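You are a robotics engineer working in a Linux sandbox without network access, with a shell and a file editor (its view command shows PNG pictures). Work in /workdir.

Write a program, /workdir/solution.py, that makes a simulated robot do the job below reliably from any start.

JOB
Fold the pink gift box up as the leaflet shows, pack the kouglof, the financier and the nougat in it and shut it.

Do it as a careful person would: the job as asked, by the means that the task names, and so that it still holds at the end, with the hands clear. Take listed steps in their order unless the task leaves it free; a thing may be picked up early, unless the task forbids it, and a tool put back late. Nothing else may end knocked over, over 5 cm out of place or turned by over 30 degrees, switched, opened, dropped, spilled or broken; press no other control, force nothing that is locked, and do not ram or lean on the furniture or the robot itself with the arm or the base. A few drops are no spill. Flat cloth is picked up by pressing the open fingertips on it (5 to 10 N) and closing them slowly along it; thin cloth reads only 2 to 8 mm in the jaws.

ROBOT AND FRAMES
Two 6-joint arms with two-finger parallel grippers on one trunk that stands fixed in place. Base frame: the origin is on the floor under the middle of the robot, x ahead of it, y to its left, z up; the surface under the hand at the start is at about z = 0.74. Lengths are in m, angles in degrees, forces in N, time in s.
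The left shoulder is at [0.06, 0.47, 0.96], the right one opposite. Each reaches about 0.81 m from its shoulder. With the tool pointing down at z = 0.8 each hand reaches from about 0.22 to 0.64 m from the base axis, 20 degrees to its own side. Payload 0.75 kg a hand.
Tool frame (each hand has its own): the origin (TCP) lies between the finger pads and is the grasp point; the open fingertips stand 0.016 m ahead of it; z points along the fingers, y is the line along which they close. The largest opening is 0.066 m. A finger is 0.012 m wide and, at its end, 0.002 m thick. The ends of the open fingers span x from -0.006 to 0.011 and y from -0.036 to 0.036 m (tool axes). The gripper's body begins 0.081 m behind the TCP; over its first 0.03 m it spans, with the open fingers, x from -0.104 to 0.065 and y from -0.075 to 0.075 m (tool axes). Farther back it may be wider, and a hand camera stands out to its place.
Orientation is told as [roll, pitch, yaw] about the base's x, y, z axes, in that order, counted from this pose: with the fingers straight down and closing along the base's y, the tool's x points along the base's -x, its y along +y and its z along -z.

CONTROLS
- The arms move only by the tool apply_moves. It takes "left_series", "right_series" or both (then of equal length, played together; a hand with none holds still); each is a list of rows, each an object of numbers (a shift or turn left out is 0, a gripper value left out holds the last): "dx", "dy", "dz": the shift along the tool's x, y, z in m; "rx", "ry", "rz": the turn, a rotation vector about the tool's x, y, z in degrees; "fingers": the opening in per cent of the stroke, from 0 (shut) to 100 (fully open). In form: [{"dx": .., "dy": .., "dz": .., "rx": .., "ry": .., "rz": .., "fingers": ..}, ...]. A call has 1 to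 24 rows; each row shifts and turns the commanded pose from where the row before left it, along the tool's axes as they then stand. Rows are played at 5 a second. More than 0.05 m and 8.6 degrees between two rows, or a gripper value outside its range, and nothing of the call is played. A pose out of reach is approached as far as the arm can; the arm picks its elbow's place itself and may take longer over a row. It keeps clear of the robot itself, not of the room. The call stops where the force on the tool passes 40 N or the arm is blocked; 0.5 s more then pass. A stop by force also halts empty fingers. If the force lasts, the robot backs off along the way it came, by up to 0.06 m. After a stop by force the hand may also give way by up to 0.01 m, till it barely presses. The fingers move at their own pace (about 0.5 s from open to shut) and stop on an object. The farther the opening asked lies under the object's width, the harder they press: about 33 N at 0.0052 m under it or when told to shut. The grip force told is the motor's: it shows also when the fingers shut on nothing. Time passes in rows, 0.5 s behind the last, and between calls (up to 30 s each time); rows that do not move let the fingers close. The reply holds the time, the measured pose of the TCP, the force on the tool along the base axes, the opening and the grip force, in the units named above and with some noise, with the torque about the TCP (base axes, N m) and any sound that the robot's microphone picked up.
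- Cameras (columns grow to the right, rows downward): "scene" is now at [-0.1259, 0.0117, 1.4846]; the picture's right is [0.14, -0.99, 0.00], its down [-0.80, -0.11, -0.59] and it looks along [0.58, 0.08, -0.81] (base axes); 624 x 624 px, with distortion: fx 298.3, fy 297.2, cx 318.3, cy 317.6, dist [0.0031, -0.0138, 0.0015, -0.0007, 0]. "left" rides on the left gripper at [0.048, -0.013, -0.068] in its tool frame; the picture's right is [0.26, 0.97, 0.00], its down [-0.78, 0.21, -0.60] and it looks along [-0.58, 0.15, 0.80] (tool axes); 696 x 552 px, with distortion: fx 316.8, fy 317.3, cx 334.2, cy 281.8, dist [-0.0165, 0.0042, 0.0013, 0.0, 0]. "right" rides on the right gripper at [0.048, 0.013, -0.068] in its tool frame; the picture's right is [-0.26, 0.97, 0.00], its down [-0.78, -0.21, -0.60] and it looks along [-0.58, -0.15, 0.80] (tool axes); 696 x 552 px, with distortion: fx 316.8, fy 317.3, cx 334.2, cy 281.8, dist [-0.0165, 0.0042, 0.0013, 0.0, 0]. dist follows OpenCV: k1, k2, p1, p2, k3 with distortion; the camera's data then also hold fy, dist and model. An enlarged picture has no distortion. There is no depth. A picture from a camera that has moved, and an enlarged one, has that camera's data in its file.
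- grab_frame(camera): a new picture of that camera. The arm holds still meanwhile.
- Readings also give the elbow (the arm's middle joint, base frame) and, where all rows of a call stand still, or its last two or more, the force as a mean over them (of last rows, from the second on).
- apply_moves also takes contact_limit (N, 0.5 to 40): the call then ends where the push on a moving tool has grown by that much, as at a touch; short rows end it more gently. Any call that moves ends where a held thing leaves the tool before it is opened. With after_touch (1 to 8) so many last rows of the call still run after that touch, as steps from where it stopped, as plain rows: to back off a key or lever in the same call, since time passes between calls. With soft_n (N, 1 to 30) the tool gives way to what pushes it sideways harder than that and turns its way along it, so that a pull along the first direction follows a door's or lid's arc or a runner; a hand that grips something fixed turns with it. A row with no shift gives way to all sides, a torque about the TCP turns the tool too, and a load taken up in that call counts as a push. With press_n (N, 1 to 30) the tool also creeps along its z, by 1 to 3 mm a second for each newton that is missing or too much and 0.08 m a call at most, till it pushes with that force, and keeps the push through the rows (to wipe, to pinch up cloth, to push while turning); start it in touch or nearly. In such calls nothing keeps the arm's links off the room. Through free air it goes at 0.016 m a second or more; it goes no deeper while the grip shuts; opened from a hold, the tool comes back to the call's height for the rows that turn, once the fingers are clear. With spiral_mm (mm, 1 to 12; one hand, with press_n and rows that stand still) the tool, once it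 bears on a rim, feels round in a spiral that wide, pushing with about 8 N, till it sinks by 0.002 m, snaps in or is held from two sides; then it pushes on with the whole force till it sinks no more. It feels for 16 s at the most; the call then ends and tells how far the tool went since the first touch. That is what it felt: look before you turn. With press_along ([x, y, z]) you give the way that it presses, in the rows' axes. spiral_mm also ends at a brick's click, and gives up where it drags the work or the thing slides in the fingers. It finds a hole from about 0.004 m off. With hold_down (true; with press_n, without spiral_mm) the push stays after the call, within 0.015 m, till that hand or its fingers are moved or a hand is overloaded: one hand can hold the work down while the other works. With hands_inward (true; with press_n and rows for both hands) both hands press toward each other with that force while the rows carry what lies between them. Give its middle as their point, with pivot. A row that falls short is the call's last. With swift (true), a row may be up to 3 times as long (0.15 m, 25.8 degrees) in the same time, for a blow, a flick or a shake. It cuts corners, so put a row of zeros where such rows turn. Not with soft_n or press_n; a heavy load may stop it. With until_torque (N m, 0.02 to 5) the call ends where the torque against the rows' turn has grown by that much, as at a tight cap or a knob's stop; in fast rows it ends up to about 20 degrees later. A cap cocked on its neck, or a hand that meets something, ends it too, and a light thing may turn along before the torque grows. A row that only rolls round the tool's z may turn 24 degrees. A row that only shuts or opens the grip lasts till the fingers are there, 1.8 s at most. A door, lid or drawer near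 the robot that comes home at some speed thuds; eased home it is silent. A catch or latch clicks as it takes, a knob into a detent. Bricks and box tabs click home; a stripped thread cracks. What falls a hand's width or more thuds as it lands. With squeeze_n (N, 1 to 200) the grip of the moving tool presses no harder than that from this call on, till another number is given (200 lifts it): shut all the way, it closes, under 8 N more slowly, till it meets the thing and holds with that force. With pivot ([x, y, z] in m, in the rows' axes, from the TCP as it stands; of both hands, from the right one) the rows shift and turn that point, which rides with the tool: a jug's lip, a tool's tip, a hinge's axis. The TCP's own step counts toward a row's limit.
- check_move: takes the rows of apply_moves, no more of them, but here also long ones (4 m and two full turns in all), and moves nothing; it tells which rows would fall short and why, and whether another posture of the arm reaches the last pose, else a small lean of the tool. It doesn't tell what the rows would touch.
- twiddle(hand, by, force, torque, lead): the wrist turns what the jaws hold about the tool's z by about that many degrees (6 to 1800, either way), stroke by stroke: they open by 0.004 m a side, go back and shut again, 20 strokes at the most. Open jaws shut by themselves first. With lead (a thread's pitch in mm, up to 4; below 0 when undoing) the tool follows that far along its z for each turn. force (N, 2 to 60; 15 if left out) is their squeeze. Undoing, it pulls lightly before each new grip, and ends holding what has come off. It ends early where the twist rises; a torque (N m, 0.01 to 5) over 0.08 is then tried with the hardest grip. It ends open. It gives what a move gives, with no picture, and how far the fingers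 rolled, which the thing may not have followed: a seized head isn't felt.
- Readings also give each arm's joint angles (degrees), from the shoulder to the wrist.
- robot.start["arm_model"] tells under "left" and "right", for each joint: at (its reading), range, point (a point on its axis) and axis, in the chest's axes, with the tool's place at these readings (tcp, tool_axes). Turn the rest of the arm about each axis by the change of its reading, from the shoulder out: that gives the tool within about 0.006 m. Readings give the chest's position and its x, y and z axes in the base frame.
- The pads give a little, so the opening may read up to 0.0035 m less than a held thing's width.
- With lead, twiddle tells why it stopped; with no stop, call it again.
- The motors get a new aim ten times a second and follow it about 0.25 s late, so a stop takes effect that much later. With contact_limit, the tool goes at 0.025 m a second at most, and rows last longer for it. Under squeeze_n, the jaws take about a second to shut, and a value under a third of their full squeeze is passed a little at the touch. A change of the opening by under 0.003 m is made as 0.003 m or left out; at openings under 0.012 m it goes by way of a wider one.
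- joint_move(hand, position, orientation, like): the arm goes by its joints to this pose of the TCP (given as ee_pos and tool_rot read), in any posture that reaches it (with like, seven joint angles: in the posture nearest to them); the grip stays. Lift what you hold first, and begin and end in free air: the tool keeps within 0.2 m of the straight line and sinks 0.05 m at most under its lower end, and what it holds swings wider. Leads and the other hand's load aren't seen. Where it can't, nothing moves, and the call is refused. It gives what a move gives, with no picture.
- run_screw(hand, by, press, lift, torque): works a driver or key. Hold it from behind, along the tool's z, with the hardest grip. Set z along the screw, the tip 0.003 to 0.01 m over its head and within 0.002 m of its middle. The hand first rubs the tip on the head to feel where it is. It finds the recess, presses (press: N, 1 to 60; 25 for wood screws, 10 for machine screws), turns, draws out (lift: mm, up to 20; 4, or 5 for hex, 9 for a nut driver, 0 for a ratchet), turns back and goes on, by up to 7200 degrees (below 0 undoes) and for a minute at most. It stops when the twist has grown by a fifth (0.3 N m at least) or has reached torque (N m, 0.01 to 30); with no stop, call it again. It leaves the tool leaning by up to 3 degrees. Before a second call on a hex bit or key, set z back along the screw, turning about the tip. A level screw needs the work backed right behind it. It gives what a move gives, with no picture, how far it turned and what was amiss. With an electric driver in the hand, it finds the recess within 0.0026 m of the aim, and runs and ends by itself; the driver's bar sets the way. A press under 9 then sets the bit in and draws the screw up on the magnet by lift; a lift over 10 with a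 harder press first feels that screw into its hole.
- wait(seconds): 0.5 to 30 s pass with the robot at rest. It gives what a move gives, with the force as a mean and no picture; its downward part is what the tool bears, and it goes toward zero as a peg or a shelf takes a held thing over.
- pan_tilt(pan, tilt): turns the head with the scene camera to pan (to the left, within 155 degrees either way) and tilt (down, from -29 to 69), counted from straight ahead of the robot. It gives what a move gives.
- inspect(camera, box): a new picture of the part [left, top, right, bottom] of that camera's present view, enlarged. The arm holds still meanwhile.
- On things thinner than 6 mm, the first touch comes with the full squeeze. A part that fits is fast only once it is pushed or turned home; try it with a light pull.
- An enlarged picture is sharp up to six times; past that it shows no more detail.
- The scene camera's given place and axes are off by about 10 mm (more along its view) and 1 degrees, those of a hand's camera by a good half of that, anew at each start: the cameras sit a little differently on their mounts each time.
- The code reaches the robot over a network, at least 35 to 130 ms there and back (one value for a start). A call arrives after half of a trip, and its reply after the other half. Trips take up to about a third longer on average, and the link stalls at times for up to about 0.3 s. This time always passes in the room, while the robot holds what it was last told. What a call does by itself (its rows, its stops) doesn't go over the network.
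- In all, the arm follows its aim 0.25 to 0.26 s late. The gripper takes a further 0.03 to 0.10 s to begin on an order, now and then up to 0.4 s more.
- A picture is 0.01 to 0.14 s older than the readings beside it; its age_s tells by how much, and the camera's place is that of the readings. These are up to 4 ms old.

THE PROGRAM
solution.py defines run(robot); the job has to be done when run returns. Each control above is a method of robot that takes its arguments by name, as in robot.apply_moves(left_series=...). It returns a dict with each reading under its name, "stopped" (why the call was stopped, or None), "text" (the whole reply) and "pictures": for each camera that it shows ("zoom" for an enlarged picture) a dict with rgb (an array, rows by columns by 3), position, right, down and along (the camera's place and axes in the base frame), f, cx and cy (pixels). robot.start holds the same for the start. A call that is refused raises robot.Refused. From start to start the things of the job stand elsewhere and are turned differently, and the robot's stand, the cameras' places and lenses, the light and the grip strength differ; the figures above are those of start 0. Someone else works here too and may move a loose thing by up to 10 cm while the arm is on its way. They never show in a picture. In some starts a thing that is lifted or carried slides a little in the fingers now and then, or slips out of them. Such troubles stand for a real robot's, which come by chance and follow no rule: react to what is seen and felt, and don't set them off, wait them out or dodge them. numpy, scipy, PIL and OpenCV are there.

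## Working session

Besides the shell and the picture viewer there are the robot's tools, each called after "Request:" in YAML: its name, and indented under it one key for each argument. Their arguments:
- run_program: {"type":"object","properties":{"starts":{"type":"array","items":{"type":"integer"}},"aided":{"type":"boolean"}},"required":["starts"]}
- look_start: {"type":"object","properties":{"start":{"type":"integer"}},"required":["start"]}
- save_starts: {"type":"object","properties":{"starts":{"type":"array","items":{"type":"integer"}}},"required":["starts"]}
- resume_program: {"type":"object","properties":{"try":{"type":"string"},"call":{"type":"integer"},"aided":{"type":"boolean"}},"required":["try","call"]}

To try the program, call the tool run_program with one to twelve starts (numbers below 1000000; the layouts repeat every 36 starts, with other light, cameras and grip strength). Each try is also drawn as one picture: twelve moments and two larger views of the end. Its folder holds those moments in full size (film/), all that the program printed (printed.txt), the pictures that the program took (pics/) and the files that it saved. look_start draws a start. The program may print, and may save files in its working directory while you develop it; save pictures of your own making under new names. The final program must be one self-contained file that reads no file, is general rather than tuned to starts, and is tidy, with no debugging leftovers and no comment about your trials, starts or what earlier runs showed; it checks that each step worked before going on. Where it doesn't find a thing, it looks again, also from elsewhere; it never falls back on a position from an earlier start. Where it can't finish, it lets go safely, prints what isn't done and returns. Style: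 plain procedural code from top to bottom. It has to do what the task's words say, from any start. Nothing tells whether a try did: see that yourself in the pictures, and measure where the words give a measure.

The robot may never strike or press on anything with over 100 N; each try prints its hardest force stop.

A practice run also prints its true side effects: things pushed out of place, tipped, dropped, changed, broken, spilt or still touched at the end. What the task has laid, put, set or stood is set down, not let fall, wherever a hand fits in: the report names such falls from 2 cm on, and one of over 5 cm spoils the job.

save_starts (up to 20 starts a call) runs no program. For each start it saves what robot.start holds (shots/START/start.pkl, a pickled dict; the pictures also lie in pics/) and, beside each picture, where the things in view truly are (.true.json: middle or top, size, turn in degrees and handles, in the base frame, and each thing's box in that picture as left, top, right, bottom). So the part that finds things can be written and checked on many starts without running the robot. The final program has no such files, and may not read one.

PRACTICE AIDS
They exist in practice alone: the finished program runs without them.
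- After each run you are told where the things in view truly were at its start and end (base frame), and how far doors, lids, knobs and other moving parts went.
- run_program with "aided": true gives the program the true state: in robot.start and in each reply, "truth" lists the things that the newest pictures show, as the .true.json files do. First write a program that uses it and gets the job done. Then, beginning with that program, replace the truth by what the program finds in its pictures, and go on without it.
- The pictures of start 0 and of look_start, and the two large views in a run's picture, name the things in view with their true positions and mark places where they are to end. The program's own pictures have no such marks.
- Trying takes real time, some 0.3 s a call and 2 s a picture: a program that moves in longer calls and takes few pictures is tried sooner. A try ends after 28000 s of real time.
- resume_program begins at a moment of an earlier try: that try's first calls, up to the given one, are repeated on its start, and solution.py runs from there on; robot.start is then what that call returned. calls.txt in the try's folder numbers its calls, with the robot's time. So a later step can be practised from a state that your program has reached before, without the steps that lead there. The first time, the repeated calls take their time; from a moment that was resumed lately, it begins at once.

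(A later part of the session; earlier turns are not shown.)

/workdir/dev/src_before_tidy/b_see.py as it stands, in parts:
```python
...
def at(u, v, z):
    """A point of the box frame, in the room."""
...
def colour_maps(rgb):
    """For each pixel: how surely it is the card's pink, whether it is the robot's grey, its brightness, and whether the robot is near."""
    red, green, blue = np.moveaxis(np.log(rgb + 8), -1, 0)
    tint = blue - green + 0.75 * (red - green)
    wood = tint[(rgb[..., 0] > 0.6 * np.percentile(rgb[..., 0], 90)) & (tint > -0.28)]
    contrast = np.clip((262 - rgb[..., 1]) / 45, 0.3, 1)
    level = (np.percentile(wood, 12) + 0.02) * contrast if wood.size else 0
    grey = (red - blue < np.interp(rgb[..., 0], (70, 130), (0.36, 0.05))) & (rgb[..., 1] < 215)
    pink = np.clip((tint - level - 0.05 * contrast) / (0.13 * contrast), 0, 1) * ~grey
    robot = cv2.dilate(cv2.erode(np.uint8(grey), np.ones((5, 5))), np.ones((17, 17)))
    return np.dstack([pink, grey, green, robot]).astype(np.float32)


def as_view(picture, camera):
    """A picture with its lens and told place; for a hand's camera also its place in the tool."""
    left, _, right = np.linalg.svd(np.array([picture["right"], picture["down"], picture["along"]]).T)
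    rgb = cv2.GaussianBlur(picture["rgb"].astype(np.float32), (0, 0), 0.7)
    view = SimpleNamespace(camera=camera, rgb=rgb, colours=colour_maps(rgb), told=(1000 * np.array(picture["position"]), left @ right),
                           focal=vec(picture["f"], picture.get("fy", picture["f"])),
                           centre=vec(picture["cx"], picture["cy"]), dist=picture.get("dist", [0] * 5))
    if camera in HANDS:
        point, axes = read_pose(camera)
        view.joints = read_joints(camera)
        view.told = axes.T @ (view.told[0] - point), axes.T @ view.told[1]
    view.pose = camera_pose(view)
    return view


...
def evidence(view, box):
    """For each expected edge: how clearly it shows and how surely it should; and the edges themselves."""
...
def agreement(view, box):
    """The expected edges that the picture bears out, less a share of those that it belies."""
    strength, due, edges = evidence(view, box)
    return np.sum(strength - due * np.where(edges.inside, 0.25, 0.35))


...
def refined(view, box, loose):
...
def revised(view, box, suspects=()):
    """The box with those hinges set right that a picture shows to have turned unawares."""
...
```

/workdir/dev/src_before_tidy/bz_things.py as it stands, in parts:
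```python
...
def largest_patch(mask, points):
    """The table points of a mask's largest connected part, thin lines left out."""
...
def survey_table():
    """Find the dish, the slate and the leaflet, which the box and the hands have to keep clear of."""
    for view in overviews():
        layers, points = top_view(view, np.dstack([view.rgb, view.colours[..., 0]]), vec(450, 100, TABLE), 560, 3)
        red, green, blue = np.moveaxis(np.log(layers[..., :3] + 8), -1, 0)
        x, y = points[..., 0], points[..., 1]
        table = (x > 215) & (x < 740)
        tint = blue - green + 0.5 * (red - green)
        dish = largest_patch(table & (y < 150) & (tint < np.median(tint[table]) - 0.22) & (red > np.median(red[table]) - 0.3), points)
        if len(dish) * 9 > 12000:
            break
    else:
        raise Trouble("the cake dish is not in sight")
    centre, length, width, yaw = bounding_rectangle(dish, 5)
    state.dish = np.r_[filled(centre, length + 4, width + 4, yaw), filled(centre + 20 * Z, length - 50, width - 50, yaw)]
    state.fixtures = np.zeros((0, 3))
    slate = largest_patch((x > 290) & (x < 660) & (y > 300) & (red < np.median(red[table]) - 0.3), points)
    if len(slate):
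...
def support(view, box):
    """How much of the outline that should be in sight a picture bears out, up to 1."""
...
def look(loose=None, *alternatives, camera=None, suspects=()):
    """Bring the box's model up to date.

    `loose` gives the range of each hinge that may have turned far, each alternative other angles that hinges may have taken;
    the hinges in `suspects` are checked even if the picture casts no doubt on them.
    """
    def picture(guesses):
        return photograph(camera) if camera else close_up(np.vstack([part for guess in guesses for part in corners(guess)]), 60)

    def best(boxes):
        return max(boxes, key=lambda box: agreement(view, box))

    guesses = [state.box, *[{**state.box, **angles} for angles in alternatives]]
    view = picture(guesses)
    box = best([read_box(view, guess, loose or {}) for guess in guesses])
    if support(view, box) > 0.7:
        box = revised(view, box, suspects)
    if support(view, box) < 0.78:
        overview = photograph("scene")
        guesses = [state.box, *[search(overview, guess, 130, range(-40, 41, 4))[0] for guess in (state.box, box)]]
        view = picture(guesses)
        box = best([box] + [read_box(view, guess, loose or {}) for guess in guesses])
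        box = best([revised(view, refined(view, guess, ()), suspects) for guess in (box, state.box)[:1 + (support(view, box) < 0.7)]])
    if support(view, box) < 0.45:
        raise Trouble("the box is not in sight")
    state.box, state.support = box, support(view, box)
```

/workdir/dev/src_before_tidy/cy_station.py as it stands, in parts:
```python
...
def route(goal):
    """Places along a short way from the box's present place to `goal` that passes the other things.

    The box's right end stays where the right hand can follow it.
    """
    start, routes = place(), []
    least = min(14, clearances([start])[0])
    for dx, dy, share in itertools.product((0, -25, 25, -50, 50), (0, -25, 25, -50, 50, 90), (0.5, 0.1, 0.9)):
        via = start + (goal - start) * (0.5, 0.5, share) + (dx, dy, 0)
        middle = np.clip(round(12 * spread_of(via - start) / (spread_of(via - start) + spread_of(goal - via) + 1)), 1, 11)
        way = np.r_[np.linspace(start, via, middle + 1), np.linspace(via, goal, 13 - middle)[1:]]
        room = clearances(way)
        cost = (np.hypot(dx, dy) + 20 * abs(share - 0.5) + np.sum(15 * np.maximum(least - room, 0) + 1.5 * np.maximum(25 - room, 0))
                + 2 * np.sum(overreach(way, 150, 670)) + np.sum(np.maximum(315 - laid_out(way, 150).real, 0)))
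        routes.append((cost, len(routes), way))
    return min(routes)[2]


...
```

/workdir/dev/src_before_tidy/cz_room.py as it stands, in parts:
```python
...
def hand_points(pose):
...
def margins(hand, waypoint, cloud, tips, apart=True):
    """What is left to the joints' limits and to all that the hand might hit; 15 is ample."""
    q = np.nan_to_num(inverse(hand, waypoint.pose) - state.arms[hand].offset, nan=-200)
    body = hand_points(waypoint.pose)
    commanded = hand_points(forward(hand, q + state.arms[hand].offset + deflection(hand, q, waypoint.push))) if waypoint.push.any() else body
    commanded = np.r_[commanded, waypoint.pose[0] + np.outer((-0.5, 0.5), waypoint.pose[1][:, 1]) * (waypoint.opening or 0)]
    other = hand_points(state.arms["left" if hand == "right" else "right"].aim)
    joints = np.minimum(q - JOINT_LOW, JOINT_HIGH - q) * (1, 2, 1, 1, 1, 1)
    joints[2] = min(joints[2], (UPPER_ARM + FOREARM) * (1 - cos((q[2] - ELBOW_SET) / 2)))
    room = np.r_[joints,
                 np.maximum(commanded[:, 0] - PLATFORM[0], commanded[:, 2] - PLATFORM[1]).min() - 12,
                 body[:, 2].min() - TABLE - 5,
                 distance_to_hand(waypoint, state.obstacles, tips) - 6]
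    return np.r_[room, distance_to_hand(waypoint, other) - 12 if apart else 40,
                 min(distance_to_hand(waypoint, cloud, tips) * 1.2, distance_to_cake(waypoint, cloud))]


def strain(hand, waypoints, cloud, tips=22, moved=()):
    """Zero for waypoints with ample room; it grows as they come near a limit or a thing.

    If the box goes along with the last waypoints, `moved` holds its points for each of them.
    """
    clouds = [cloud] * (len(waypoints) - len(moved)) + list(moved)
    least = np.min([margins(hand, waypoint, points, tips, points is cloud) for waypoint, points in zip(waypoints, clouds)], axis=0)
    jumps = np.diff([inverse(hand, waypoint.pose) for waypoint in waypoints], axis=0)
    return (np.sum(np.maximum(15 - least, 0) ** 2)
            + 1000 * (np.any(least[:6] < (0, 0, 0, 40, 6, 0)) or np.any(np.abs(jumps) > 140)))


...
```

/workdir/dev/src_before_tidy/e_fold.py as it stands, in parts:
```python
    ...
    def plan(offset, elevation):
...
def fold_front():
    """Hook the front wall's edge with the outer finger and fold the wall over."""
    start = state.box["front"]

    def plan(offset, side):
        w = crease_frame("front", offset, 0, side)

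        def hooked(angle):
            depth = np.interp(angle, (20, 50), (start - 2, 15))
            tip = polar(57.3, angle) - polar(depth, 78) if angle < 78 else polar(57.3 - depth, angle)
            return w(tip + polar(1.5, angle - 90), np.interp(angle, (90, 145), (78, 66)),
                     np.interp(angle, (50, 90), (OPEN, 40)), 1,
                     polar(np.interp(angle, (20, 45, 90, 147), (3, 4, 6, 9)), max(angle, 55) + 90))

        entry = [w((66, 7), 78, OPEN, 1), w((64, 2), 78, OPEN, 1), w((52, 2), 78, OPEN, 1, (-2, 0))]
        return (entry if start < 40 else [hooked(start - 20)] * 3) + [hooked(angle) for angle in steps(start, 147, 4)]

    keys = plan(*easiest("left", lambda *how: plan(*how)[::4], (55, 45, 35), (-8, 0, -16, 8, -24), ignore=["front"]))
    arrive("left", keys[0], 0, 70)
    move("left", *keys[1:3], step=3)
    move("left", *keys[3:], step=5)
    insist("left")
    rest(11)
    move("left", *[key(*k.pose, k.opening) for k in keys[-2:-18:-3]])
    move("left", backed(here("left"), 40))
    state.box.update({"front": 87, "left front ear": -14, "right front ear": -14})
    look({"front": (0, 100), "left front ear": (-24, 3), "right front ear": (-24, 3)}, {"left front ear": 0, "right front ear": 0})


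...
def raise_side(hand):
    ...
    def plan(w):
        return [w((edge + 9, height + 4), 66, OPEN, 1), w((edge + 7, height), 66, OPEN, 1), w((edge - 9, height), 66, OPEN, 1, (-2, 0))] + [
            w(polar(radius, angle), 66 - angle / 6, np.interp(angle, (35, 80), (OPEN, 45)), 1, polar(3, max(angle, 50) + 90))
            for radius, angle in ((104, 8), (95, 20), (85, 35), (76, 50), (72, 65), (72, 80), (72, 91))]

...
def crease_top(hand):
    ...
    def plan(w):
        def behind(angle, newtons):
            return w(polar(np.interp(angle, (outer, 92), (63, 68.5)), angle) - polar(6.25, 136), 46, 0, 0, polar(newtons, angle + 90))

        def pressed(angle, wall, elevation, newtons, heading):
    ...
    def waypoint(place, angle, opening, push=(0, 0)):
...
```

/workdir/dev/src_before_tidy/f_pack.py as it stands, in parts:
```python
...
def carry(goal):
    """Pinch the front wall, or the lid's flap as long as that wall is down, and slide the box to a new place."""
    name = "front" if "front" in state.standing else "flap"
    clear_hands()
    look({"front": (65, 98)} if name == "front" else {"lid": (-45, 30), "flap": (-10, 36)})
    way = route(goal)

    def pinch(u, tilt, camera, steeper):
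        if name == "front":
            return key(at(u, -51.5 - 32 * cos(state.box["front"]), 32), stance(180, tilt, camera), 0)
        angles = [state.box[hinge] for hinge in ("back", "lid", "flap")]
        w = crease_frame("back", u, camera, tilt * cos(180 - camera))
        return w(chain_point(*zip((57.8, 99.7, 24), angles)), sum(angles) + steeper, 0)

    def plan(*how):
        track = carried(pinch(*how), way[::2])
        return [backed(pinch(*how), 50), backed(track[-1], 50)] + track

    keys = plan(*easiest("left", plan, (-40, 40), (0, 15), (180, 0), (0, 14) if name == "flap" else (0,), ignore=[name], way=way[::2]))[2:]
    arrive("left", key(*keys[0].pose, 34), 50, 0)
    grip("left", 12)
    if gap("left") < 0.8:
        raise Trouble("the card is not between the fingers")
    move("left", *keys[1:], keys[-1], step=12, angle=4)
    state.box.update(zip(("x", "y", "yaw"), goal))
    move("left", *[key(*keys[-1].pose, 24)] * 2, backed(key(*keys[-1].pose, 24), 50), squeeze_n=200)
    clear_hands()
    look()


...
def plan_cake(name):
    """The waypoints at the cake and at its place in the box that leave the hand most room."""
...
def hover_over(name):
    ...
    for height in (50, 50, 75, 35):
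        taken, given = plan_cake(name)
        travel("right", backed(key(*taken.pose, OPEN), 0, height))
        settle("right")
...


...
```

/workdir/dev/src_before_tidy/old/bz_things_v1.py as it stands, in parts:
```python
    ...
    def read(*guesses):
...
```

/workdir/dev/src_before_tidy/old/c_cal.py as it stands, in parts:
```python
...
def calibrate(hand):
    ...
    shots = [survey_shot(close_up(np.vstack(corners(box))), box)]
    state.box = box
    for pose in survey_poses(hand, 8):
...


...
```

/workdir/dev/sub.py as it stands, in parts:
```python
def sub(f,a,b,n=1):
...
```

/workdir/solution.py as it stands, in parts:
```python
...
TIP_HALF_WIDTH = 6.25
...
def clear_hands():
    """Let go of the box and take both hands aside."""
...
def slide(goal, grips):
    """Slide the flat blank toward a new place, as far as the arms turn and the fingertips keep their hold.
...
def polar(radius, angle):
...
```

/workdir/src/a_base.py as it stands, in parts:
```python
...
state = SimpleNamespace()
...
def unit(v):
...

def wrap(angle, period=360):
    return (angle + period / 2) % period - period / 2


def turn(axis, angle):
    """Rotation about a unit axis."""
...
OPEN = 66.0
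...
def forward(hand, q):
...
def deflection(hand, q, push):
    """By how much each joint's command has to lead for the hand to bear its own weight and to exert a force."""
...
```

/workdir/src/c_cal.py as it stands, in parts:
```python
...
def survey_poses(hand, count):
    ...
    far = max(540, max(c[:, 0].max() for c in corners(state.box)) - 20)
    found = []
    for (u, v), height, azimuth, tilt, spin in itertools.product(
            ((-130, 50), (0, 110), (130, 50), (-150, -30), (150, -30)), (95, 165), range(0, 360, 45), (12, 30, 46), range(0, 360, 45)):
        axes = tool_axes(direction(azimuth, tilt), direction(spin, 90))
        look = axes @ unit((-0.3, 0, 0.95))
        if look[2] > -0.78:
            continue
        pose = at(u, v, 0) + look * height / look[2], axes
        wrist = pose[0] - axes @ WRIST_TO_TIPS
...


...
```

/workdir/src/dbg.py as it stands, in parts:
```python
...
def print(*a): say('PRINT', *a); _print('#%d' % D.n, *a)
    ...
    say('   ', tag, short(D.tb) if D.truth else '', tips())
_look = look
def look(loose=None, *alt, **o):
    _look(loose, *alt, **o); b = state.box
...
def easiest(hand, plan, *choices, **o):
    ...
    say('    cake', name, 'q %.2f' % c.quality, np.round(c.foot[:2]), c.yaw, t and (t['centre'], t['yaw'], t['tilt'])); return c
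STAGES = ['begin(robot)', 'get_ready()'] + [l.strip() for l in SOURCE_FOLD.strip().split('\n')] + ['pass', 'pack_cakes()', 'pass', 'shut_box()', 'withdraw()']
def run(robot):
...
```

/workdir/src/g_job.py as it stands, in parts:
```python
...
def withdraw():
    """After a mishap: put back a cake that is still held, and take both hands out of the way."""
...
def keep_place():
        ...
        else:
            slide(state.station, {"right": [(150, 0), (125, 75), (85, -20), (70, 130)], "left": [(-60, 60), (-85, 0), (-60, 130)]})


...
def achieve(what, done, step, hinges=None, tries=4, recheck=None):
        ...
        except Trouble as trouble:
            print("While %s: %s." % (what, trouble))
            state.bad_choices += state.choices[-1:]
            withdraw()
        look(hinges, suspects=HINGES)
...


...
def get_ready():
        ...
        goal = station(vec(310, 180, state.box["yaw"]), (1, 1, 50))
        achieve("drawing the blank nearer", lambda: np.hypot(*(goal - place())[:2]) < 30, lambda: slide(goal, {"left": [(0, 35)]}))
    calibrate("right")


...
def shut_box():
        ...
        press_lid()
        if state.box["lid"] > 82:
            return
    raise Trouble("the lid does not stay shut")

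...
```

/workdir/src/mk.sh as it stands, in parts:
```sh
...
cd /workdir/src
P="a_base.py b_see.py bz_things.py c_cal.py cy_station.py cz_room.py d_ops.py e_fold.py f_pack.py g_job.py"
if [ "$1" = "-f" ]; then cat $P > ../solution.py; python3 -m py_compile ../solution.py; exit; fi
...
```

```bash
cd /workdir/src; cat > /tmp/e1.py <<'EOF'
exec(open('/tmp/sub.py').read())
sub('g_job.py','''        if state.box["lid"] > 82:
            return
''','''        if state.box["lid"] > 82:
            return clear_hands()
''')
sub('g_job.py','''trouble))
    withdraw()
''','''trouble))
        withdraw()
''') if open('/workdir/src/g_job.py').read().endswith('trouble))\n    withdraw()\n') else print('no')
sub('dbg.py',", 'withdraw()']","]")
sub('a_base.py','''def wrap(angle, period=360):
    return (angle + period / 2) % period - period / 2


''','')
sub('bz_things.py','strength, due, edges = evidence(view, box)\n    return np.sum(strength > 0.3)','strength, due, _ = evidence(view, box)\n    return np.sum(strength > 0.3)')
sub('f_pack.py','''        taken, given = plan_cake(name)
        travel''','''        taken, _ = plan_cake(name)
        travel''')
sub('bz_things.py','state.box, state.support = box, support(view, box)','state.box = box')
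sub('dbg.py','_look = look\n','_support = support\ndef support(v, b): state.support = _support(v, b); return state.support\n_look = look\n')
sub('b_see.py','"""For each pixel: how surely it is the card\'s pink, whether it is the robot\'s grey, its brightness, and whether the robot is near."""','"""For each pixel: how surely it is the card\'s pink, whether it is the robot\'s grey, its shade, whether the robot is near."""')
sub('b_see.py','''colours=colour_maps(rgb), told=(1000 * np.array(picture["position"]), left @ right),
''','''colours=colour_maps(rgb),
                           told=(1000 * np.array(picture["position"]), left @ right),
''')
sub('bz_things.py','''        dish = largest_patch(table & (y < 150) & (tint < np.median(tint[table]) - 0.22) & (red > np.median(red[table]) - 0.3), points)
''','''        gold = (tint < np.median(tint[table]) - 0.22) & (red > np.median(red[table]) - 0.3)
        dish = largest_patch(table & (y < 150) & gold, points)
''')
sub('bz_things.py','''        box = best([revised(view, refined(view, guess, ()), suspects) for guess in (box, state.box)[:1 + (support(view, box) < 0.7)]])
''','''        guesses = [box, state.box] if support(view, box) < 0.7 else [box]
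        box = best([revised(view, refined(view, guess, ()), suspects) for guess in guesses])
''')
sub('c_cal.py','''    found = []
    for (u, v), height, azimuth, tilt, spin in itertools.product(
            ((-130, 50), (0, 110), (130, 50), (-150, -30), (150, -30)), (95, 165), range(0, 360, 45), (12, 30, 46), range(0, 360, 45)):
''','''    aims, around, found = ((-130, 50), (0, 110), (130, 50), (-150, -30), (150, -30)), range(0, 360, 45), []
    for (u, v), height, azimuth, tilt, spin in itertools.product(aims, (95, 165), around, (12, 30, 46), around):
''')
sub('c_cal.py','''        look = axes @ unit((-0.3, 0, 0.95))
        if look[2] > -0.78:
            continue
        pose = at(u, v, 0) + look * height / look[2], axes''','''        sight = axes @ unit((-0.3, 0, 0.95))
        if sight[2] > -0.78:
            continue
        pose = at(u, v, 0) + sight * height / sight[2], axes''')
sub('cy_station.py','''20 * abs(share - 0.5) + np.sum(15''','''20 * abs(share - 0.5)
                + np.sum(15''')
sub('cz_room.py','''    body = hand_points(waypoint.pose)
    commanded = hand_points(forward(hand, q + state.arms[hand].offset + deflection(hand, q, waypoint.push))) if waypoint.push.any() else body
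''','''    body = commanded = hand_points(waypoint.pose)
    if waypoint.push.any():
        commanded = hand_points(forward(hand, q + state.arms[hand].offset + deflection(hand, q, waypoint.push)))
''')
sub('cz_room.py','''points is cloud) for waypoint, points in''','''points is cloud)
                    for waypoint, points in''')
sub('e_fold.py','''"right front ear": (-24, 3)}, {"left''','''"right front ear": (-24, 3)},
         {"left''')
sub('e_fold.py','''        return [w((edge + 9, height + 4), 66, OPEN, 1), w((edge + 7, height), 66, OPEN, 1), w((edge - 9, height), 66, OPEN, 1, (-2, 0))] + [
''','''        entry = [w((edge + 9, height + 4), 66, OPEN, 1), w((edge + 7, height), 66, OPEN, 1),
                 w((edge - 9, height), 66, OPEN, 1, (-2, 0))]
        return entry + [
''')
sub('e_fold.py','''            return w(polar(np.interp(angle, (outer, 92), (63, 68.5)), angle) - polar(6.25, 136), 46, 0, 0, polar(newtons, angle + 90))
''','''            point = polar(np.interp(angle, (outer, 92), (63, 68.5)), angle) - polar(TIP_HALF_WIDTH, 136)
            return w(point, 46, 0, 0, polar(newtons, angle + 90))
''')
sub('f_pack.py','''    keys = plan(*easiest("left", plan, (-40, 40), (0, 15), (180, 0), (0, 14) if name == "flap" else (0,), ignore=[name], way=way[::2]))[2:]
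''','''    choices = (-40, 40), (0, 15), (180, 0), (0, 14) if name == "flap" else (0,)
    keys = plan(*easiest("left", plan, *choices, ignore=[name], way=way[::2]))[2:]
''')
sub('g_job.py','''(70, 130)], "left": [''','''(70, 130)],
                                  "left": [''')
sub('g_job.py','''< 30, lambda: slide(goal''','''< 30,
                lambda: slide(goal''')
EOF
python3 /tmp/e1.py; tail -14 g_job.py; ./mk.sh "D.trace=set(); LAST=99"; timeout 550 python3 dry.py "(0,13,17)" | cut -c1-400; ./mk.sh -f; awk 'length>130' ../solution.py | wc -l; wc ../solution.py; grep -n "say(\|peek\|truth\|open(" ../solution.py
```

```text
def run(robot):
    undone = {"folding the box": fold_box, "packing the cakes": pack_cakes, "shutting the box": shut_box}
    try:
        begin(robot)
        get_ready()
        for name, step in list(undone.items()):
            step()
            del undone[name]
        print("The box is folded, packed and shut.")
    except Trouble as trouble:
        print("Not done: %s (%s)." % (", ".join(undone), trouble))
        withdraw()
0 ; s[310,205,-62] ; s[310,205,-62] ; c[,380,200,-107] ; c[355,210,-93] ; c[330,120,-81] ; crease_top.r:r things 4 ; c[330,110,-97] ; c[305,70,-52] ; pack.financier:r box 3 ; c[335,110,-85] ; (22s)
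13 ; s[310,230,-52] ; s[300,235,-62] ; c[,380,200,-107] ; c[345,180,-98] ; c[353,150,-81] ; c[343,120,-97] ; c[315,100,-42] ; pack.financier:r plat 0 ; pack.financier:move r set_down plat 0 ; c[343,130,-85] ; (21s)
17 ; s[,290,180,-117] ; s[280,195,-62] ; s[280,195,-62] ; c[,380,160,-107] ; c[365,140,-93] ; c[330,110,-81] ; c[330,110,-97] ; c[315,50,-42] ; c[335,110,-85] ; (22s)
0
  2304  13617 104298 ../solution.py
```

Request:
run_program:
  starts: [20,21,22,23,24,25,26,27,28,29]

```text
start 20: the program ran to its end; ended at 3659 s after 1964 calls; force stops 3, the hardest at 45 N; side effects: none; picture: runs/114_start20/film.png
truly, at the start (base frame, m): pink gift box middle [0.325, 0.149, 0.741], turned -92.0 degrees; kouglof middle [0.488, -0.146, 0.755], turned 94.0 degrees; pink gift box inside top [0.329, 0.149, 0.743], turned -92.0 degrees; financier middle [0.408, -0.152, 0.753], turned 94.0 degrees; nougat middle [0.328, -0.158, 0.754], turned 94.0 degrees; pink gift box back wall middle [0.406, 0.146, 0.741], turned to -0.0 degrees (shut 90.0, open 0.0); pink gift box lid middle [0.485, 0.143, 0.741], turned to -0.0 degrees (shut 90.0, open 0.0); pink gift box left back ear middle [0.409, 0.273, 0.741], turned to 0.0 degrees (shut 90.0, open 0.0); pink gift box left outer wall middle [0.331, 0.286, 0.741], turned to -0.0 degrees (shut 90.0, open 0.0); pink gift box front wall middle [0.245, 0.152, 0.741], turned to 0.0 degrees (shut 90.0, open 0.0); pink gift box left lid wing middle [0.489, 0.261, 0.741], turned to 0.0 degrees (shut 90.0, open 0.0); pink gift box right back ear middle [0.399, 0.019, 0.741], turned to 0.0 degrees (shut 90.0, open 0.0); pink gift box right outer wall middle [0.32, 0.012, 0.741], turned to -0.0 degrees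 (shut 90.0, open 0.0); pink gift box left wall top middle [0.332, 0.319, 0.741], turned to -0.0 degrees (shut 90.0, open 0.0); pink gift box right lid wing middle [0.48, 0.025, 0.741], turned to 0.0 degrees (shut 90.0, open 0.0); pink gift box tuck flap middle [0.56, 0.14, 0.741], turned to -0.0 degrees (shut 90.0, open 0.0)
truly, at the end (base frame, m): pink gift box middle [0.324, 0.101, 0.741], turned -82.0 degrees; twine spool middle [0.415, -0.34, 0.757], turned 180.0 degrees; pink gift box left wall top middle [0.309, 0.206, 0.8], turned to 89.4 degrees (shut 90.0, open 0.0); pink gift box left outer wall middle [0.308, 0.209, 0.771], turned to 89.5 degrees (shut 90.0, open 0.0); pink gift box left inner wall middle [0.309, 0.202, 0.771], turned to 89.9 degrees (shut 90.0, open 0.0); pink gift box left front ear middle [0.28, 0.201, 0.769], turned to 89.4 degrees (shut 90.0, open 0.0); pink gift box left lid wing middle [0.311, 0.195, 0.776], turned to 97.5 degrees (shut 90.0, open 0.0); twine spool middle [0.535, -0.34, 0.757], turned 180.0 degrees; slate platter middle [0.485, 0.62, 0.743], turned -90.0 degrees; pink gift box lid middle [0.324, 0.101, 0.797], turned to 91.4 degrees (shut 90.0, open 0.0); gold cake dish middle [0.409, -0.152, 0.744], turned 94.0 degrees; pink gift box back wall middle [0.374, 0.109, 0.771], turned to 91.3 degrees (shut 90.0, open 0.0); pink gift box front wall middle [0.272, 0.094, 0.77], turned to 89.2 degrees (shut 90.0, open 0.0); pink gift box tuck flap middle [0.275, 0.094, 0.769], turned to 88.2 degrees (shut 90.0, open 0.0)
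truly, parts that move: pink gift box back wall turns from 90 (shut) to 0 (open) degrees: -0 at the start, -0 to 153 on the way, 91.3 at the end; pink gift box lid turns from 90 (shut) to 0 (open) degrees: -0 at the start, -46.3 to 91.4 on the way, 91.4 at the end; pink gift box left back ear turns from 90 (shut) to 0 (open) degrees: 0 at the start, -52.2 to 147.6 on the way, 89.5 at the end; pink gift box left outer wall turns from 90 (shut) to 0 (open) degrees: -0 at the start, -0.1 to 90.5 on the way, 89.5 at the end; pink gift box front wall turns from 90 (shut) to 0 (open) degrees: 0 at the start, 0 to 148.6 on the way, 89.2 at the end; pink gift box left lid wing turns from 90 (shut) to 0 (open) degrees: 0 at the start, 0 to 164.5 on the way, 97.5 at the end; pink gift box right back ear turns from 90 (shut) to 0 (open) degrees: 0 at the start, -52.2 to 150 on the way, 89.5 at the end; pink gift box right outer wall turns from 90 (shut) to 0 (open) degrees: -0 at the start, -0.1 to 94.9 on the way, 89.6 at the end
While locking the right wall: a move was stopped: stopped in row 10 (left hand): the force on the tool passed its limit at 40 N (the readings are from after the stop); the commanded pose is now the measured one.
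While locking the right wall: a move was stopped: stopped in row 10 (left hand): the force on the tool passed its limit at 40 N (the readings are from after the stop); the commanded pose is now the measured one.
While locking the right wall: a move was stopped: stopped in row 8 (right hand): the force on the tool passed its limit at 45 N (the readings are from after the stop); the commanded pose is now the measured one.
The folding is taken up anew: locking the right wall did not work.
The folding is taken up anew: locking the right wall did not work.
While packing the cakes: the cake has slipped out of the fingers.
The box is folded, packed and shut.

start 21: the program ran to its end; ended at 1645 s after 823 calls; force stops 0; side effects: none; picture: runs/114_start21/film.png
truly, at the start (base frame, m): pink gift box middle [0.319, 0.213, 0.741], turned -116.0 degrees; kouglof middle [0.447, -0.077, 0.755], turned 119.0 degrees; pink gift box inside top [0.323, 0.211, 0.743], turned -116.0 degrees; financier middle [0.377, -0.116, 0.753], turned 119.0 degrees; nougat middle [0.307, -0.155, 0.754], turned 119.0 degrees; gold cake dish middle [0.377, -0.116, 0.744], turned 119.0 degrees; pink gift box right lid wing middle [0.411, 0.036, 0.741], turned to 0.0 degrees (shut 90.0, open 0.0); pink gift box right back ear middle [0.334, 0.064, 0.741], turned to 0.0 degrees (shut 90.0, open 0.0); pink gift box right inner wall middle [0.231, 0.032, 0.741], turned to 0.0 degrees (shut 90.0, open 0.0); pink gift box back wall middle [0.392, 0.177, 0.741], turned to -0.0 degrees (shut 90.0, open 0.0); pink gift box right wall top middle [0.245, 0.06, 0.741], turned to -0.0 degrees (shut 90.0, open 0.0); twine spool middle [0.365, -0.29, 0.757], turned -180.0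 degrees; pink gift box front wall middle [0.247, 0.248, 0.741], turned to 0.0 degrees (shut 90.0, open 0.0); pink gift box left outer wall middle [0.38, 0.336, 0.741], turned to -0.0 degrees (shut 90.0, open 0.0); pink gift box left back ear middle [0.447, 0.292, 0.741], turned to 0.0 degrees (shut 90.0, open 0.0); pink gift box right outer wall middle [0.259, 0.089, 0.741], turned to -0.0 degrees (shut 90.0, open 0.0)
truly, at the end (base frame, m): pink gift box middle [0.329, 0.111, 0.741], turned -86.0 degrees; pink gift box left wall top middle [0.322, 0.216, 0.8], turned to 88.8 degrees (shut 90.0, open 0.0); twine spool middle [0.365, -0.29, 0.757], turned -180.0 degrees; pink gift box left outer wall middle [0.322, 0.219, 0.771], turned to 89.5 degrees (shut 90.0, open 0.0); pink gift box left front ear middle [0.293, 0.214, 0.769], turned to 89.4 degrees (shut 90.0, open 0.0); pink gift box left inner wall middle [0.322, 0.212, 0.771], turned to 90.5 degrees (shut 90.0, open 0.0); pink gift box left lid wing middle [0.324, 0.205, 0.776], turned to 97.6 degrees (shut 90.0, open 0.0); twine spool middle [0.485, -0.29, 0.757], turned -180.0 degrees; pink gift box lid middle [0.33, 0.111, 0.797], turned to 91.4 degrees (shut 90.0, open 0.0); slate platter middle [0.435, 0.67, 0.743], turned -90.0 degrees; pink gift box front wall middle [0.277, 0.108, 0.77], turned to 89.1 degrees (shut 90.0, open 0.0); pink gift box tuck flap middle [0.28, 0.108, 0.769], turned to 88.2 degrees (shut 90.0, open 0.0); pink gift box back wall middle [0.38, 0.115, 0.771], turned to 91.3 degrees (shut 90.0, open 0.0); gold cake dish middle [0.377, -0.116, 0.744], turned 119.0 degrees
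truly, parts that move: pink gift box right lid wing turns from 90 (shut) to 0 (open) degrees: 0 at the start, -4 to 166.4 on the way, 98.5 at the end; pink gift box right back ear turns from 90 (shut) to 0 (open) degrees: 0 at the start, -52 to 139.2 on the way, 89.5 at the end; pink gift box right inner wall turns from 90 (shut) to 0 (open) degrees: 0 at the start, 0 to 109.2 on the way, 92.3 at the end; pink gift box back wall turns from 90 (shut) to 0 (open) degrees: -0 at the start, -0 to 152.9 on the way, 91.3 at the end; pink gift box right wall top turns from 90 (shut) to 0 (open) degrees: -0 at the start, -0.5 to 94.7 on the way, 87 at the end; pink gift box front wall turns from 90 (shut) to 0 (open) degrees: 0 at the start, 0 to 148.1 on the way, 89.1 at the end; pink gift box left outer wall turns from 90 (shut) to 0 (open) degrees: -0 at the start, -0.1 to 90.5 on the way, 89.5 at the end; pink gift box left back ear turns from 90 (shut) to 0 (open) degrees: 0 at the start, -52 to 149.4 on the way, 89.5 at the end
The box is folded, packed and shut.

start 22: the program ran to its end; ended at 2353 s after 1264 calls; force stops 1, the hardest at 40 N; side effects: none; picture: runs/114_start22/film.png
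truly, at the start (base frame, m): pink gift box middle [0.271, 0.178, 0.741], turned -92.0 degrees; kouglof middle [0.317, -0.154, 0.755], turned -63.0 degrees; pink gift box inside top [0.275, 0.178, 0.743], turned -92.0 degrees; financier middle [0.389, -0.118, 0.753], turned -63.0 degrees; nougat middle [0.46, -0.081, 0.754], turned -63.0 degrees; gold cake dish middle [0.389, -0.118, 0.744], turned -63.0 degrees; pink gift box right inner wall middle [0.264, -0.023, 0.741], turned to 0.0 degrees (shut 90.0, open 0.0); pink gift box right wall top middle [0.265, 0.008, 0.741], turned to -0.0 degrees (shut 90.0, open 0.0); pink gift box right back ear middle [0.345, 0.048, 0.741], turned to 0.0 degrees (shut 90.0, open 0.0); pink gift box right outer wall middle [0.266, 0.041, 0.741], turned to -0.0 degrees (shut 90.0, open 0.0); pink gift box right lid wing middle [0.426, 0.054, 0.741], turned to 0.0 degrees (shut 90.0, open 0.0); pink gift box right front ear middle [0.187, 0.053, 0.741], turned to -0.0 degrees (shut 90.0, open 0.0); twine spool middle [0.315, -0.34, 0.757], turned -180.0 degrees; pink gift box front wall middle [0.191, 0.181, 0.741], turned to 0.0 degrees (shut 90.0, open 0.0); twine spool middle [0.435, -0.34, 0.757], turned -180.0 degrees; pink gift box back wall middle [0.351, 0.175, 0.741], turned to -0.0 degrees (shut 90.0, open 0.0)
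truly, at the end (base frame, m): pink gift box middle [0.371, 0.145, 0.741], turned -89.0 degrees; kouglof middle [0.317, -0.154, 0.755], turned -63.0 degrees; pink gift box inside top [0.375, 0.145, 0.743], turned -89.0 degrees; financier middle [0.389, -0.118, 0.753], turned -63.0 degrees; nougat middle [0.46, -0.081, 0.754], turned -63.0 degrees; twine spool middle [0.315, -0.34, 0.757], turned -180.0 degrees; pink gift box left inner wall middle [0.367, 0.344, 0.752], turned to 20.2 degrees (shut 90.0, open 0.0); pink gift box left front ear middle [0.305, 0.271, 0.766], turned to -8.1 degrees (shut 90.0, open 0.0); pink gift box left wall top middle [0.368, 0.315, 0.742], turned to -0.1 degrees (shut 90.0, open 0.0); twine spool middle [0.435, -0.34, 0.757], turned -180.0 degrees; pink gift box left lid wing middle [0.476, 0.265, 0.834], turned to 1.0 degrees (shut 90.0, open 0.0); pink gift box left outer wall middle [0.369, 0.282, 0.742], turned to 0.3 degrees (shut 90.0, open 0.0); pink gift box left back ear middle [0.415, 0.254, 0.777], turned to 82.0 degrees (shut 90.0, open 0.0); slate platter middle [0.385, 0.62, 0.743], turned -90.0 degrees; pink gift box front wall middle [0.31, 0.144, 0.769], turned to 70.4 degrees (shut 90.0, open 0.0); pink gift box tuck flap middle [0.502, 0.147, 0.901], turned to 39.1 degrees (shut 90.0, open 0.0)
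truly, parts that move: pink gift box right inner wall turns from 90 (shut) to 0 (open) degrees: 0 at the start, 0 to 121.9 on the way, 58 at the end; pink gift box right wall top turns from 90 (shut) to 0 (open) degrees: -0 at the start, -0.6 to 83.4 on the way, 38.2 at the end; pink gift box right back ear turns from 90 (shut) to 0 (open) degrees: 0 at the start, -41.4 to 154.6 on the way, 125.7 at the end; pink gift box right outer wall turns from 90 (shut) to 0 (open) degrees: -0 at the start, -0.1 to 118.8 on the way, 69.8 at the end; pink gift box right lid wing turns from 90 (shut) to 0 (open) degrees: 0 at the start, -4 to 124.6 on the way, 61.7 at the end; pink gift box right front ear turns from 90 (shut) to 0 (open) degrees: -0 at the start, -25.4 to 157.5 on the way, 94.4 at the end; pink gift box front wall turns from 90 (shut) to 0 (open) degrees: 0 at the start, 0 to 147.1 on the way, 70.4 at the end; pink gift box back wall turns from 90 (shut) to 0 (open) degrees: -0 at the start, -0 to 150.1 on the way, 59.9 at the end
While lifting the lid: a move was stopped: stopped in row 1 (right hand): the force on the tool passed its limit at 40 N (the readings are from after the stop); the commanded pose is now the measured one.
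While locking the right wall: the box has been moved.
The folding is taken up anew: locking the right wall did not work.
The folding is taken up anew: folding the right front ear did not work.
Not done: folding the box, packing the cakes, shutting the box (a wall has fallen back).

start 23: the program ran to its end; ended at 1681 s after 998 calls; force stops 0; side effects: none; picture: runs/114_start23/film.png
truly, at the start (base frame, m): pink gift box middle [0.333, 0.058, 0.741], turned -103.0 degrees; kouglof middle [0.379, -0.289, 0.755], turned -74.0 degrees; pink gift box inside top [0.337, 0.057, 0.743], turned -103.0 degrees; financier middle [0.456, -0.267, 0.753], turned -74.0 degrees; nougat middle [0.533, -0.245, 0.754], turned -74.0 degrees; gold cake dish middle [0.456, -0.267, 0.744], turned -74.0 degrees; pink gift box front wall middle [0.254, 0.076, 0.741], turned to 0.0 degrees (shut 90.0, open 0.0); twine spool middle [0.415, -0.44, 0.757], turned 180.0 degrees; pink gift box right front ear middle [0.227, -0.048, 0.741], turned to -0.0 degrees (shut 90.0, open 0.0); pink gift box right outer wall middle [0.302, -0.076, 0.741], turned to -0.0 degrees (shut 90.0, open 0.0); pink gift box back wall middle [0.411, 0.04, 0.741], turned to -0.0 degrees (shut 90.0, open 0.0); pink gift box right wall top middle [0.295, -0.107, 0.741], turned to -0.0 degrees (shut 90.0, open 0.0); pink gift box right back ear middle [0.381, -0.084, 0.741], turned to 0.0 degrees (shut 90.0, open 0.0); pink gift box right inner wall middle [0.288, -0.138, 0.741], turned to 0.0 degrees (shut 90.0, open 0.0); pink gift box left front ear middle [0.284, 0.2, 0.741], turned to -0.0 degrees (shut 90.0, open 0.0); pink gift box left outer wall middle [0.364, 0.192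, 0.741], turned to -0.0 degrees (shut 90.0, open 0.0)
truly, at the end (base frame, m): pink gift box middle [0.34, 0.11, 0.741], turned -91.0 degrees; twine spool middle [0.415, -0.44, 0.757], turned 180.0 degrees; pink gift box left wall top middle [0.342, 0.215, 0.799], turned to 94.4 degrees (shut 90.0, open 0.0); pink gift box left front ear middle [0.312, 0.216, 0.769], turned to 89.4 degrees (shut 90.0, open 0.0); pink gift box left outer wall middle [0.342, 0.219, 0.771], turned to 89.5 degrees (shut 90.0, open 0.0); pink gift box left inner wall middle [0.342, 0.212, 0.771], turned to 84.9 degrees (shut 90.0, open 0.0); pink gift box left lid wing middle [0.342, 0.204, 0.776], turned to 98.1 degrees (shut 90.0, open 0.0); slate platter middle [0.485, 0.52, 0.743], turned -90.0 degrees; twine spool middle [0.535, -0.44, 0.757], turned 180.0 degrees; gold cake dish middle [0.456, -0.267, 0.744], turned -74.0 degrees; pink gift box lid middle [0.34, 0.11, 0.797], turned to 91.3 degrees (shut 90.0, open 0.0); pink gift box front wall middle [0.288, 0.111, 0.77], turned to 89.1 degrees (shut 90.0, open 0.0); pink gift box tuck flap middle [0.291, 0.111, 0.769], turned to 88.2 degrees (shut 90.0, open 0.0); pink gift box back wall middle [0.391, 0.109, 0.771], turned to 91.3 degrees (shut 90.0, open 0.0)
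truly, parts that move: pink gift box front wall turns from 90 (shut) to 0 (open) degrees: 0 at the start, 0 to 148.2 on the way, 89.1 at the end; pink gift box right front ear turns from 90 (shut) to 0 (open) degrees: -0 at the start, -27.8 to 153.3 on the way, 89.4 at the end; pink gift box right outer wall turns from 90 (shut) to 0 (open) degrees: -0 at the start, -0.1 to 90.5 on the way, 89.5 at the end; pink gift box back wall turns from 90 (shut) to 0 (open) degrees: -0 at the start, -0 to 147.8 on the way, 91.3 at the end; pink gift box right wall top turns from 90 (shut) to 0 (open) degrees: -0 at the start, -0.3 to 95 on the way, 87.2 at the end; pink gift box right back ear turns from 90 (shut) to 0 (open) degrees: 0 at the start, -31.5 to 143.6 on the way, 89.5 at the end; pink gift box right inner wall turns from 90 (shut) to 0 (open) degrees: 0 at the start, 0 to 109.1 on the way, 92.1 at the end; pink gift box left front ear turns from 90 (shut) to 0 (open) degrees: -0 at the start, -27.8 to 162.3 on the way, 89.4 at the end
While packing the cakes: the nougat is not under the hand.
The box is folded, packed and shut.

start 24: the program ran to its end; ended at 1925 s after 1020 calls; force stops 0; side effects: none; picture: runs/114_start24/film.png
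truly, at the start (base frame, m): pink gift box middle [0.268, 0.226, 0.741], turned -104.0 degrees; kouglof middle [0.431, -0.071, 0.755], turned 126.0 degrees; pink gift box inside top [0.272, 0.225, 0.743], turned -104.0 degrees; financier middle [0.366, -0.118, 0.753], turned 126.0 degrees; nougat middle [0.301, -0.164, 0.754], turned 126.0 degrees; pink gift box back wall middle [0.346, 0.206, 0.741], turned to -0.0 degrees (shut 90.0, open 0.0); gold cake dish middle [0.366, -0.118, 0.744], turned 126.0 degrees; pink gift box lid middle [0.423, 0.186, 0.741], turned to -0.0 degrees (shut 90.0, open 0.0); pink gift box left back ear middle [0.376, 0.329, 0.741], turned to 0.0 degrees (shut 90.0, open 0.0); pink gift box right inner wall middle [0.218, 0.031, 0.741], turned to 0.0 degrees (shut 90.0, open 0.0); pink gift box left lid wing middle [0.452, 0.3, 0.741], turned to 0.0 degrees (shut 90.0, open 0.0); pink gift box left outer wall middle [0.302, 0.359, 0.741], turned to -0.0 degrees (shut 90.0, open 0.0); pink gift box right wall top middle [0.226, 0.061, 0.741], turned to -0.0 degrees (shut 90.0, open 0.0); pink gift box right back ear middle [0.313, 0.083, 0.741], turned to 0.0 degrees (shut 90.0, open 0.0); pink gift box front wall middle [0.19, 0.246, 0.741], turned to 0.0 degrees (shut 90.0, open 0.0); pink gift box left wall top middle [0.31, 0.39, 0.741], turned to -0.0 degrees (shut 90.0, open 0.0)
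truly, at the end (base frame, m): pink gift box middle [0.338, 0.109, 0.741], turned -85.0 degrees; twine spool middle [0.315, -0.34, 0.757], turned 180.0 degrees; pink gift box left wall top middle [0.33, 0.214, 0.8], turned to 89.1 degrees (shut 90.0, open 0.0); twine spool middle [0.435, -0.34, 0.757], turned 180.0 degrees; pink gift box left outer wall middle [0.33, 0.218, 0.771], turned to 89.5 degrees (shut 90.0, open 0.0); pink gift box left front ear middle [0.301, 0.212, 0.769], turned to 89.4 degrees (shut 90.0, open 0.0); pink gift box left inner wall middle [0.33, 0.21, 0.771], turned to 90.2 degrees (shut 90.0, open 0.0); pink gift box left lid wing middle [0.332, 0.205, 0.776], turned to 92.5 degrees (shut 90.0, open 0.0); slate platter middle [0.385, 0.62, 0.743], turned -90.0 degrees; pink gift box lid middle [0.339, 0.109, 0.797], turned to 91.4 degrees (shut 90.0, open 0.0); pink gift box front wall middle [0.287, 0.105, 0.77], turned to 89.2 degrees (shut 90.0, open 0.0); pink gift box tuck flap middle [0.29, 0.106, 0.769], turned to 88.1 degrees (shut 90.0, open 0.0); pink gift box back wall middle [0.389, 0.113, 0.771], turned to 91.2 degrees (shut 90.0, open 0.0); gold cake dish middle [0.366, -0.118, 0.744], turned 126.0 degrees
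truly, parts that move: pink gift box back wall turns from 90 (shut) to 0 (open) degrees: -0 at the start, -0 to 154.7 on the way, 91.2 at the end; pink gift box lid turns from 90 (shut) to 0 (open) degrees: -0 at the start, -48.3 to 91.4 on the way, 91.4 at the end; pink gift box left back ear turns from 90 (shut) to 0 (open) degrees: 0 at the start, -58.3 to 144.8 on the way, 89.5 at the end; pink gift box right inner wall turns from 90 (shut) to 0 (open) degrees: 0 at the start, 0 to 105.1 on the way, 84.5 at the end; pink gift box left lid wing turns from 90 (shut) to 0 (open) degrees: 0 at the start, 0 to 161.7 on the way, 92.5 at the end; pink gift box left outer wall turns from 90 (shut) to 0 (open) degrees: -0 at the start, -0.1 to 90.6 on the way, 89.5 at the end; pink gift box right wall top turns from 90 (shut) to 0 (open) degrees: -0 at the start, -0.5 to 99 on the way, 94.7 at the end; pink gift box right back ear turns from 90 (shut) to 0 (open) degrees: 0 at the start, -58.3 to 146.8 on the way, 89.5 at the end
The folding is taken up anew: folding the front wall did not work.
The box is folded, packed and shut.

start 25: the program ran to its end; ended at 1558 s after 823 calls; force stops 0; side effects: none; picture: runs/114_start25/film.png
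truly, at the start (base frame, m): pink gift box middle [0.316, 0.158, 0.741], turned -60.0 degrees; kouglof middle [0.558, -0.228, 0.755], turned 99.0 degrees; pink gift box inside top [0.319, 0.16, 0.743], turned -60.0 degrees; financier middle [0.479, -0.24, 0.753], turned 99.0 degrees; nougat middle [0.4, -0.252, 0.754], turned 99.0 degrees; pink gift box right outer wall middle [0.383, 0.038, 0.741], turned to -0.0 degrees (shut 90.0, open 0.0); pink gift box right front ear middle [0.31, 0.008, 0.741], turned to -0.0 degrees (shut 90.0, open 0.0); pink gift box right wall top middle [0.399, 0.01, 0.741], turned to -0.0 degrees (shut 90.0, open 0.0); pink gift box front wall middle [0.246, 0.118, 0.741], turned to 0.0 degrees (shut 90.0, open 0.0); pink gift box right back ear middle [0.447, 0.086, 0.741], turned to 0.0 degrees (shut 90.0, open 0.0); gold cake dish middle [0.479, -0.24, 0.744], turned 99.0 degrees; pink gift box back wall middle [0.386, 0.198, 0.741], turned to -0.0 degrees (shut 90.0, open 0.0); twine spool middle [0.365, -0.39, 0.757], turned 180.0 degrees; pink gift box right inner wall middle [0.415, -0.017, 0.741], turned to 0.0 degrees (shut 90.0, open 0.0); pink gift box right lid wing middle [0.513, 0.134, 0.741], turned to 0.0 degrees (shut 90.0, open 0.0); pink gift box lid middle [0.454, 0.236, 0.741], turned to -0.0 degrees (shut 90.0, open 0.0)
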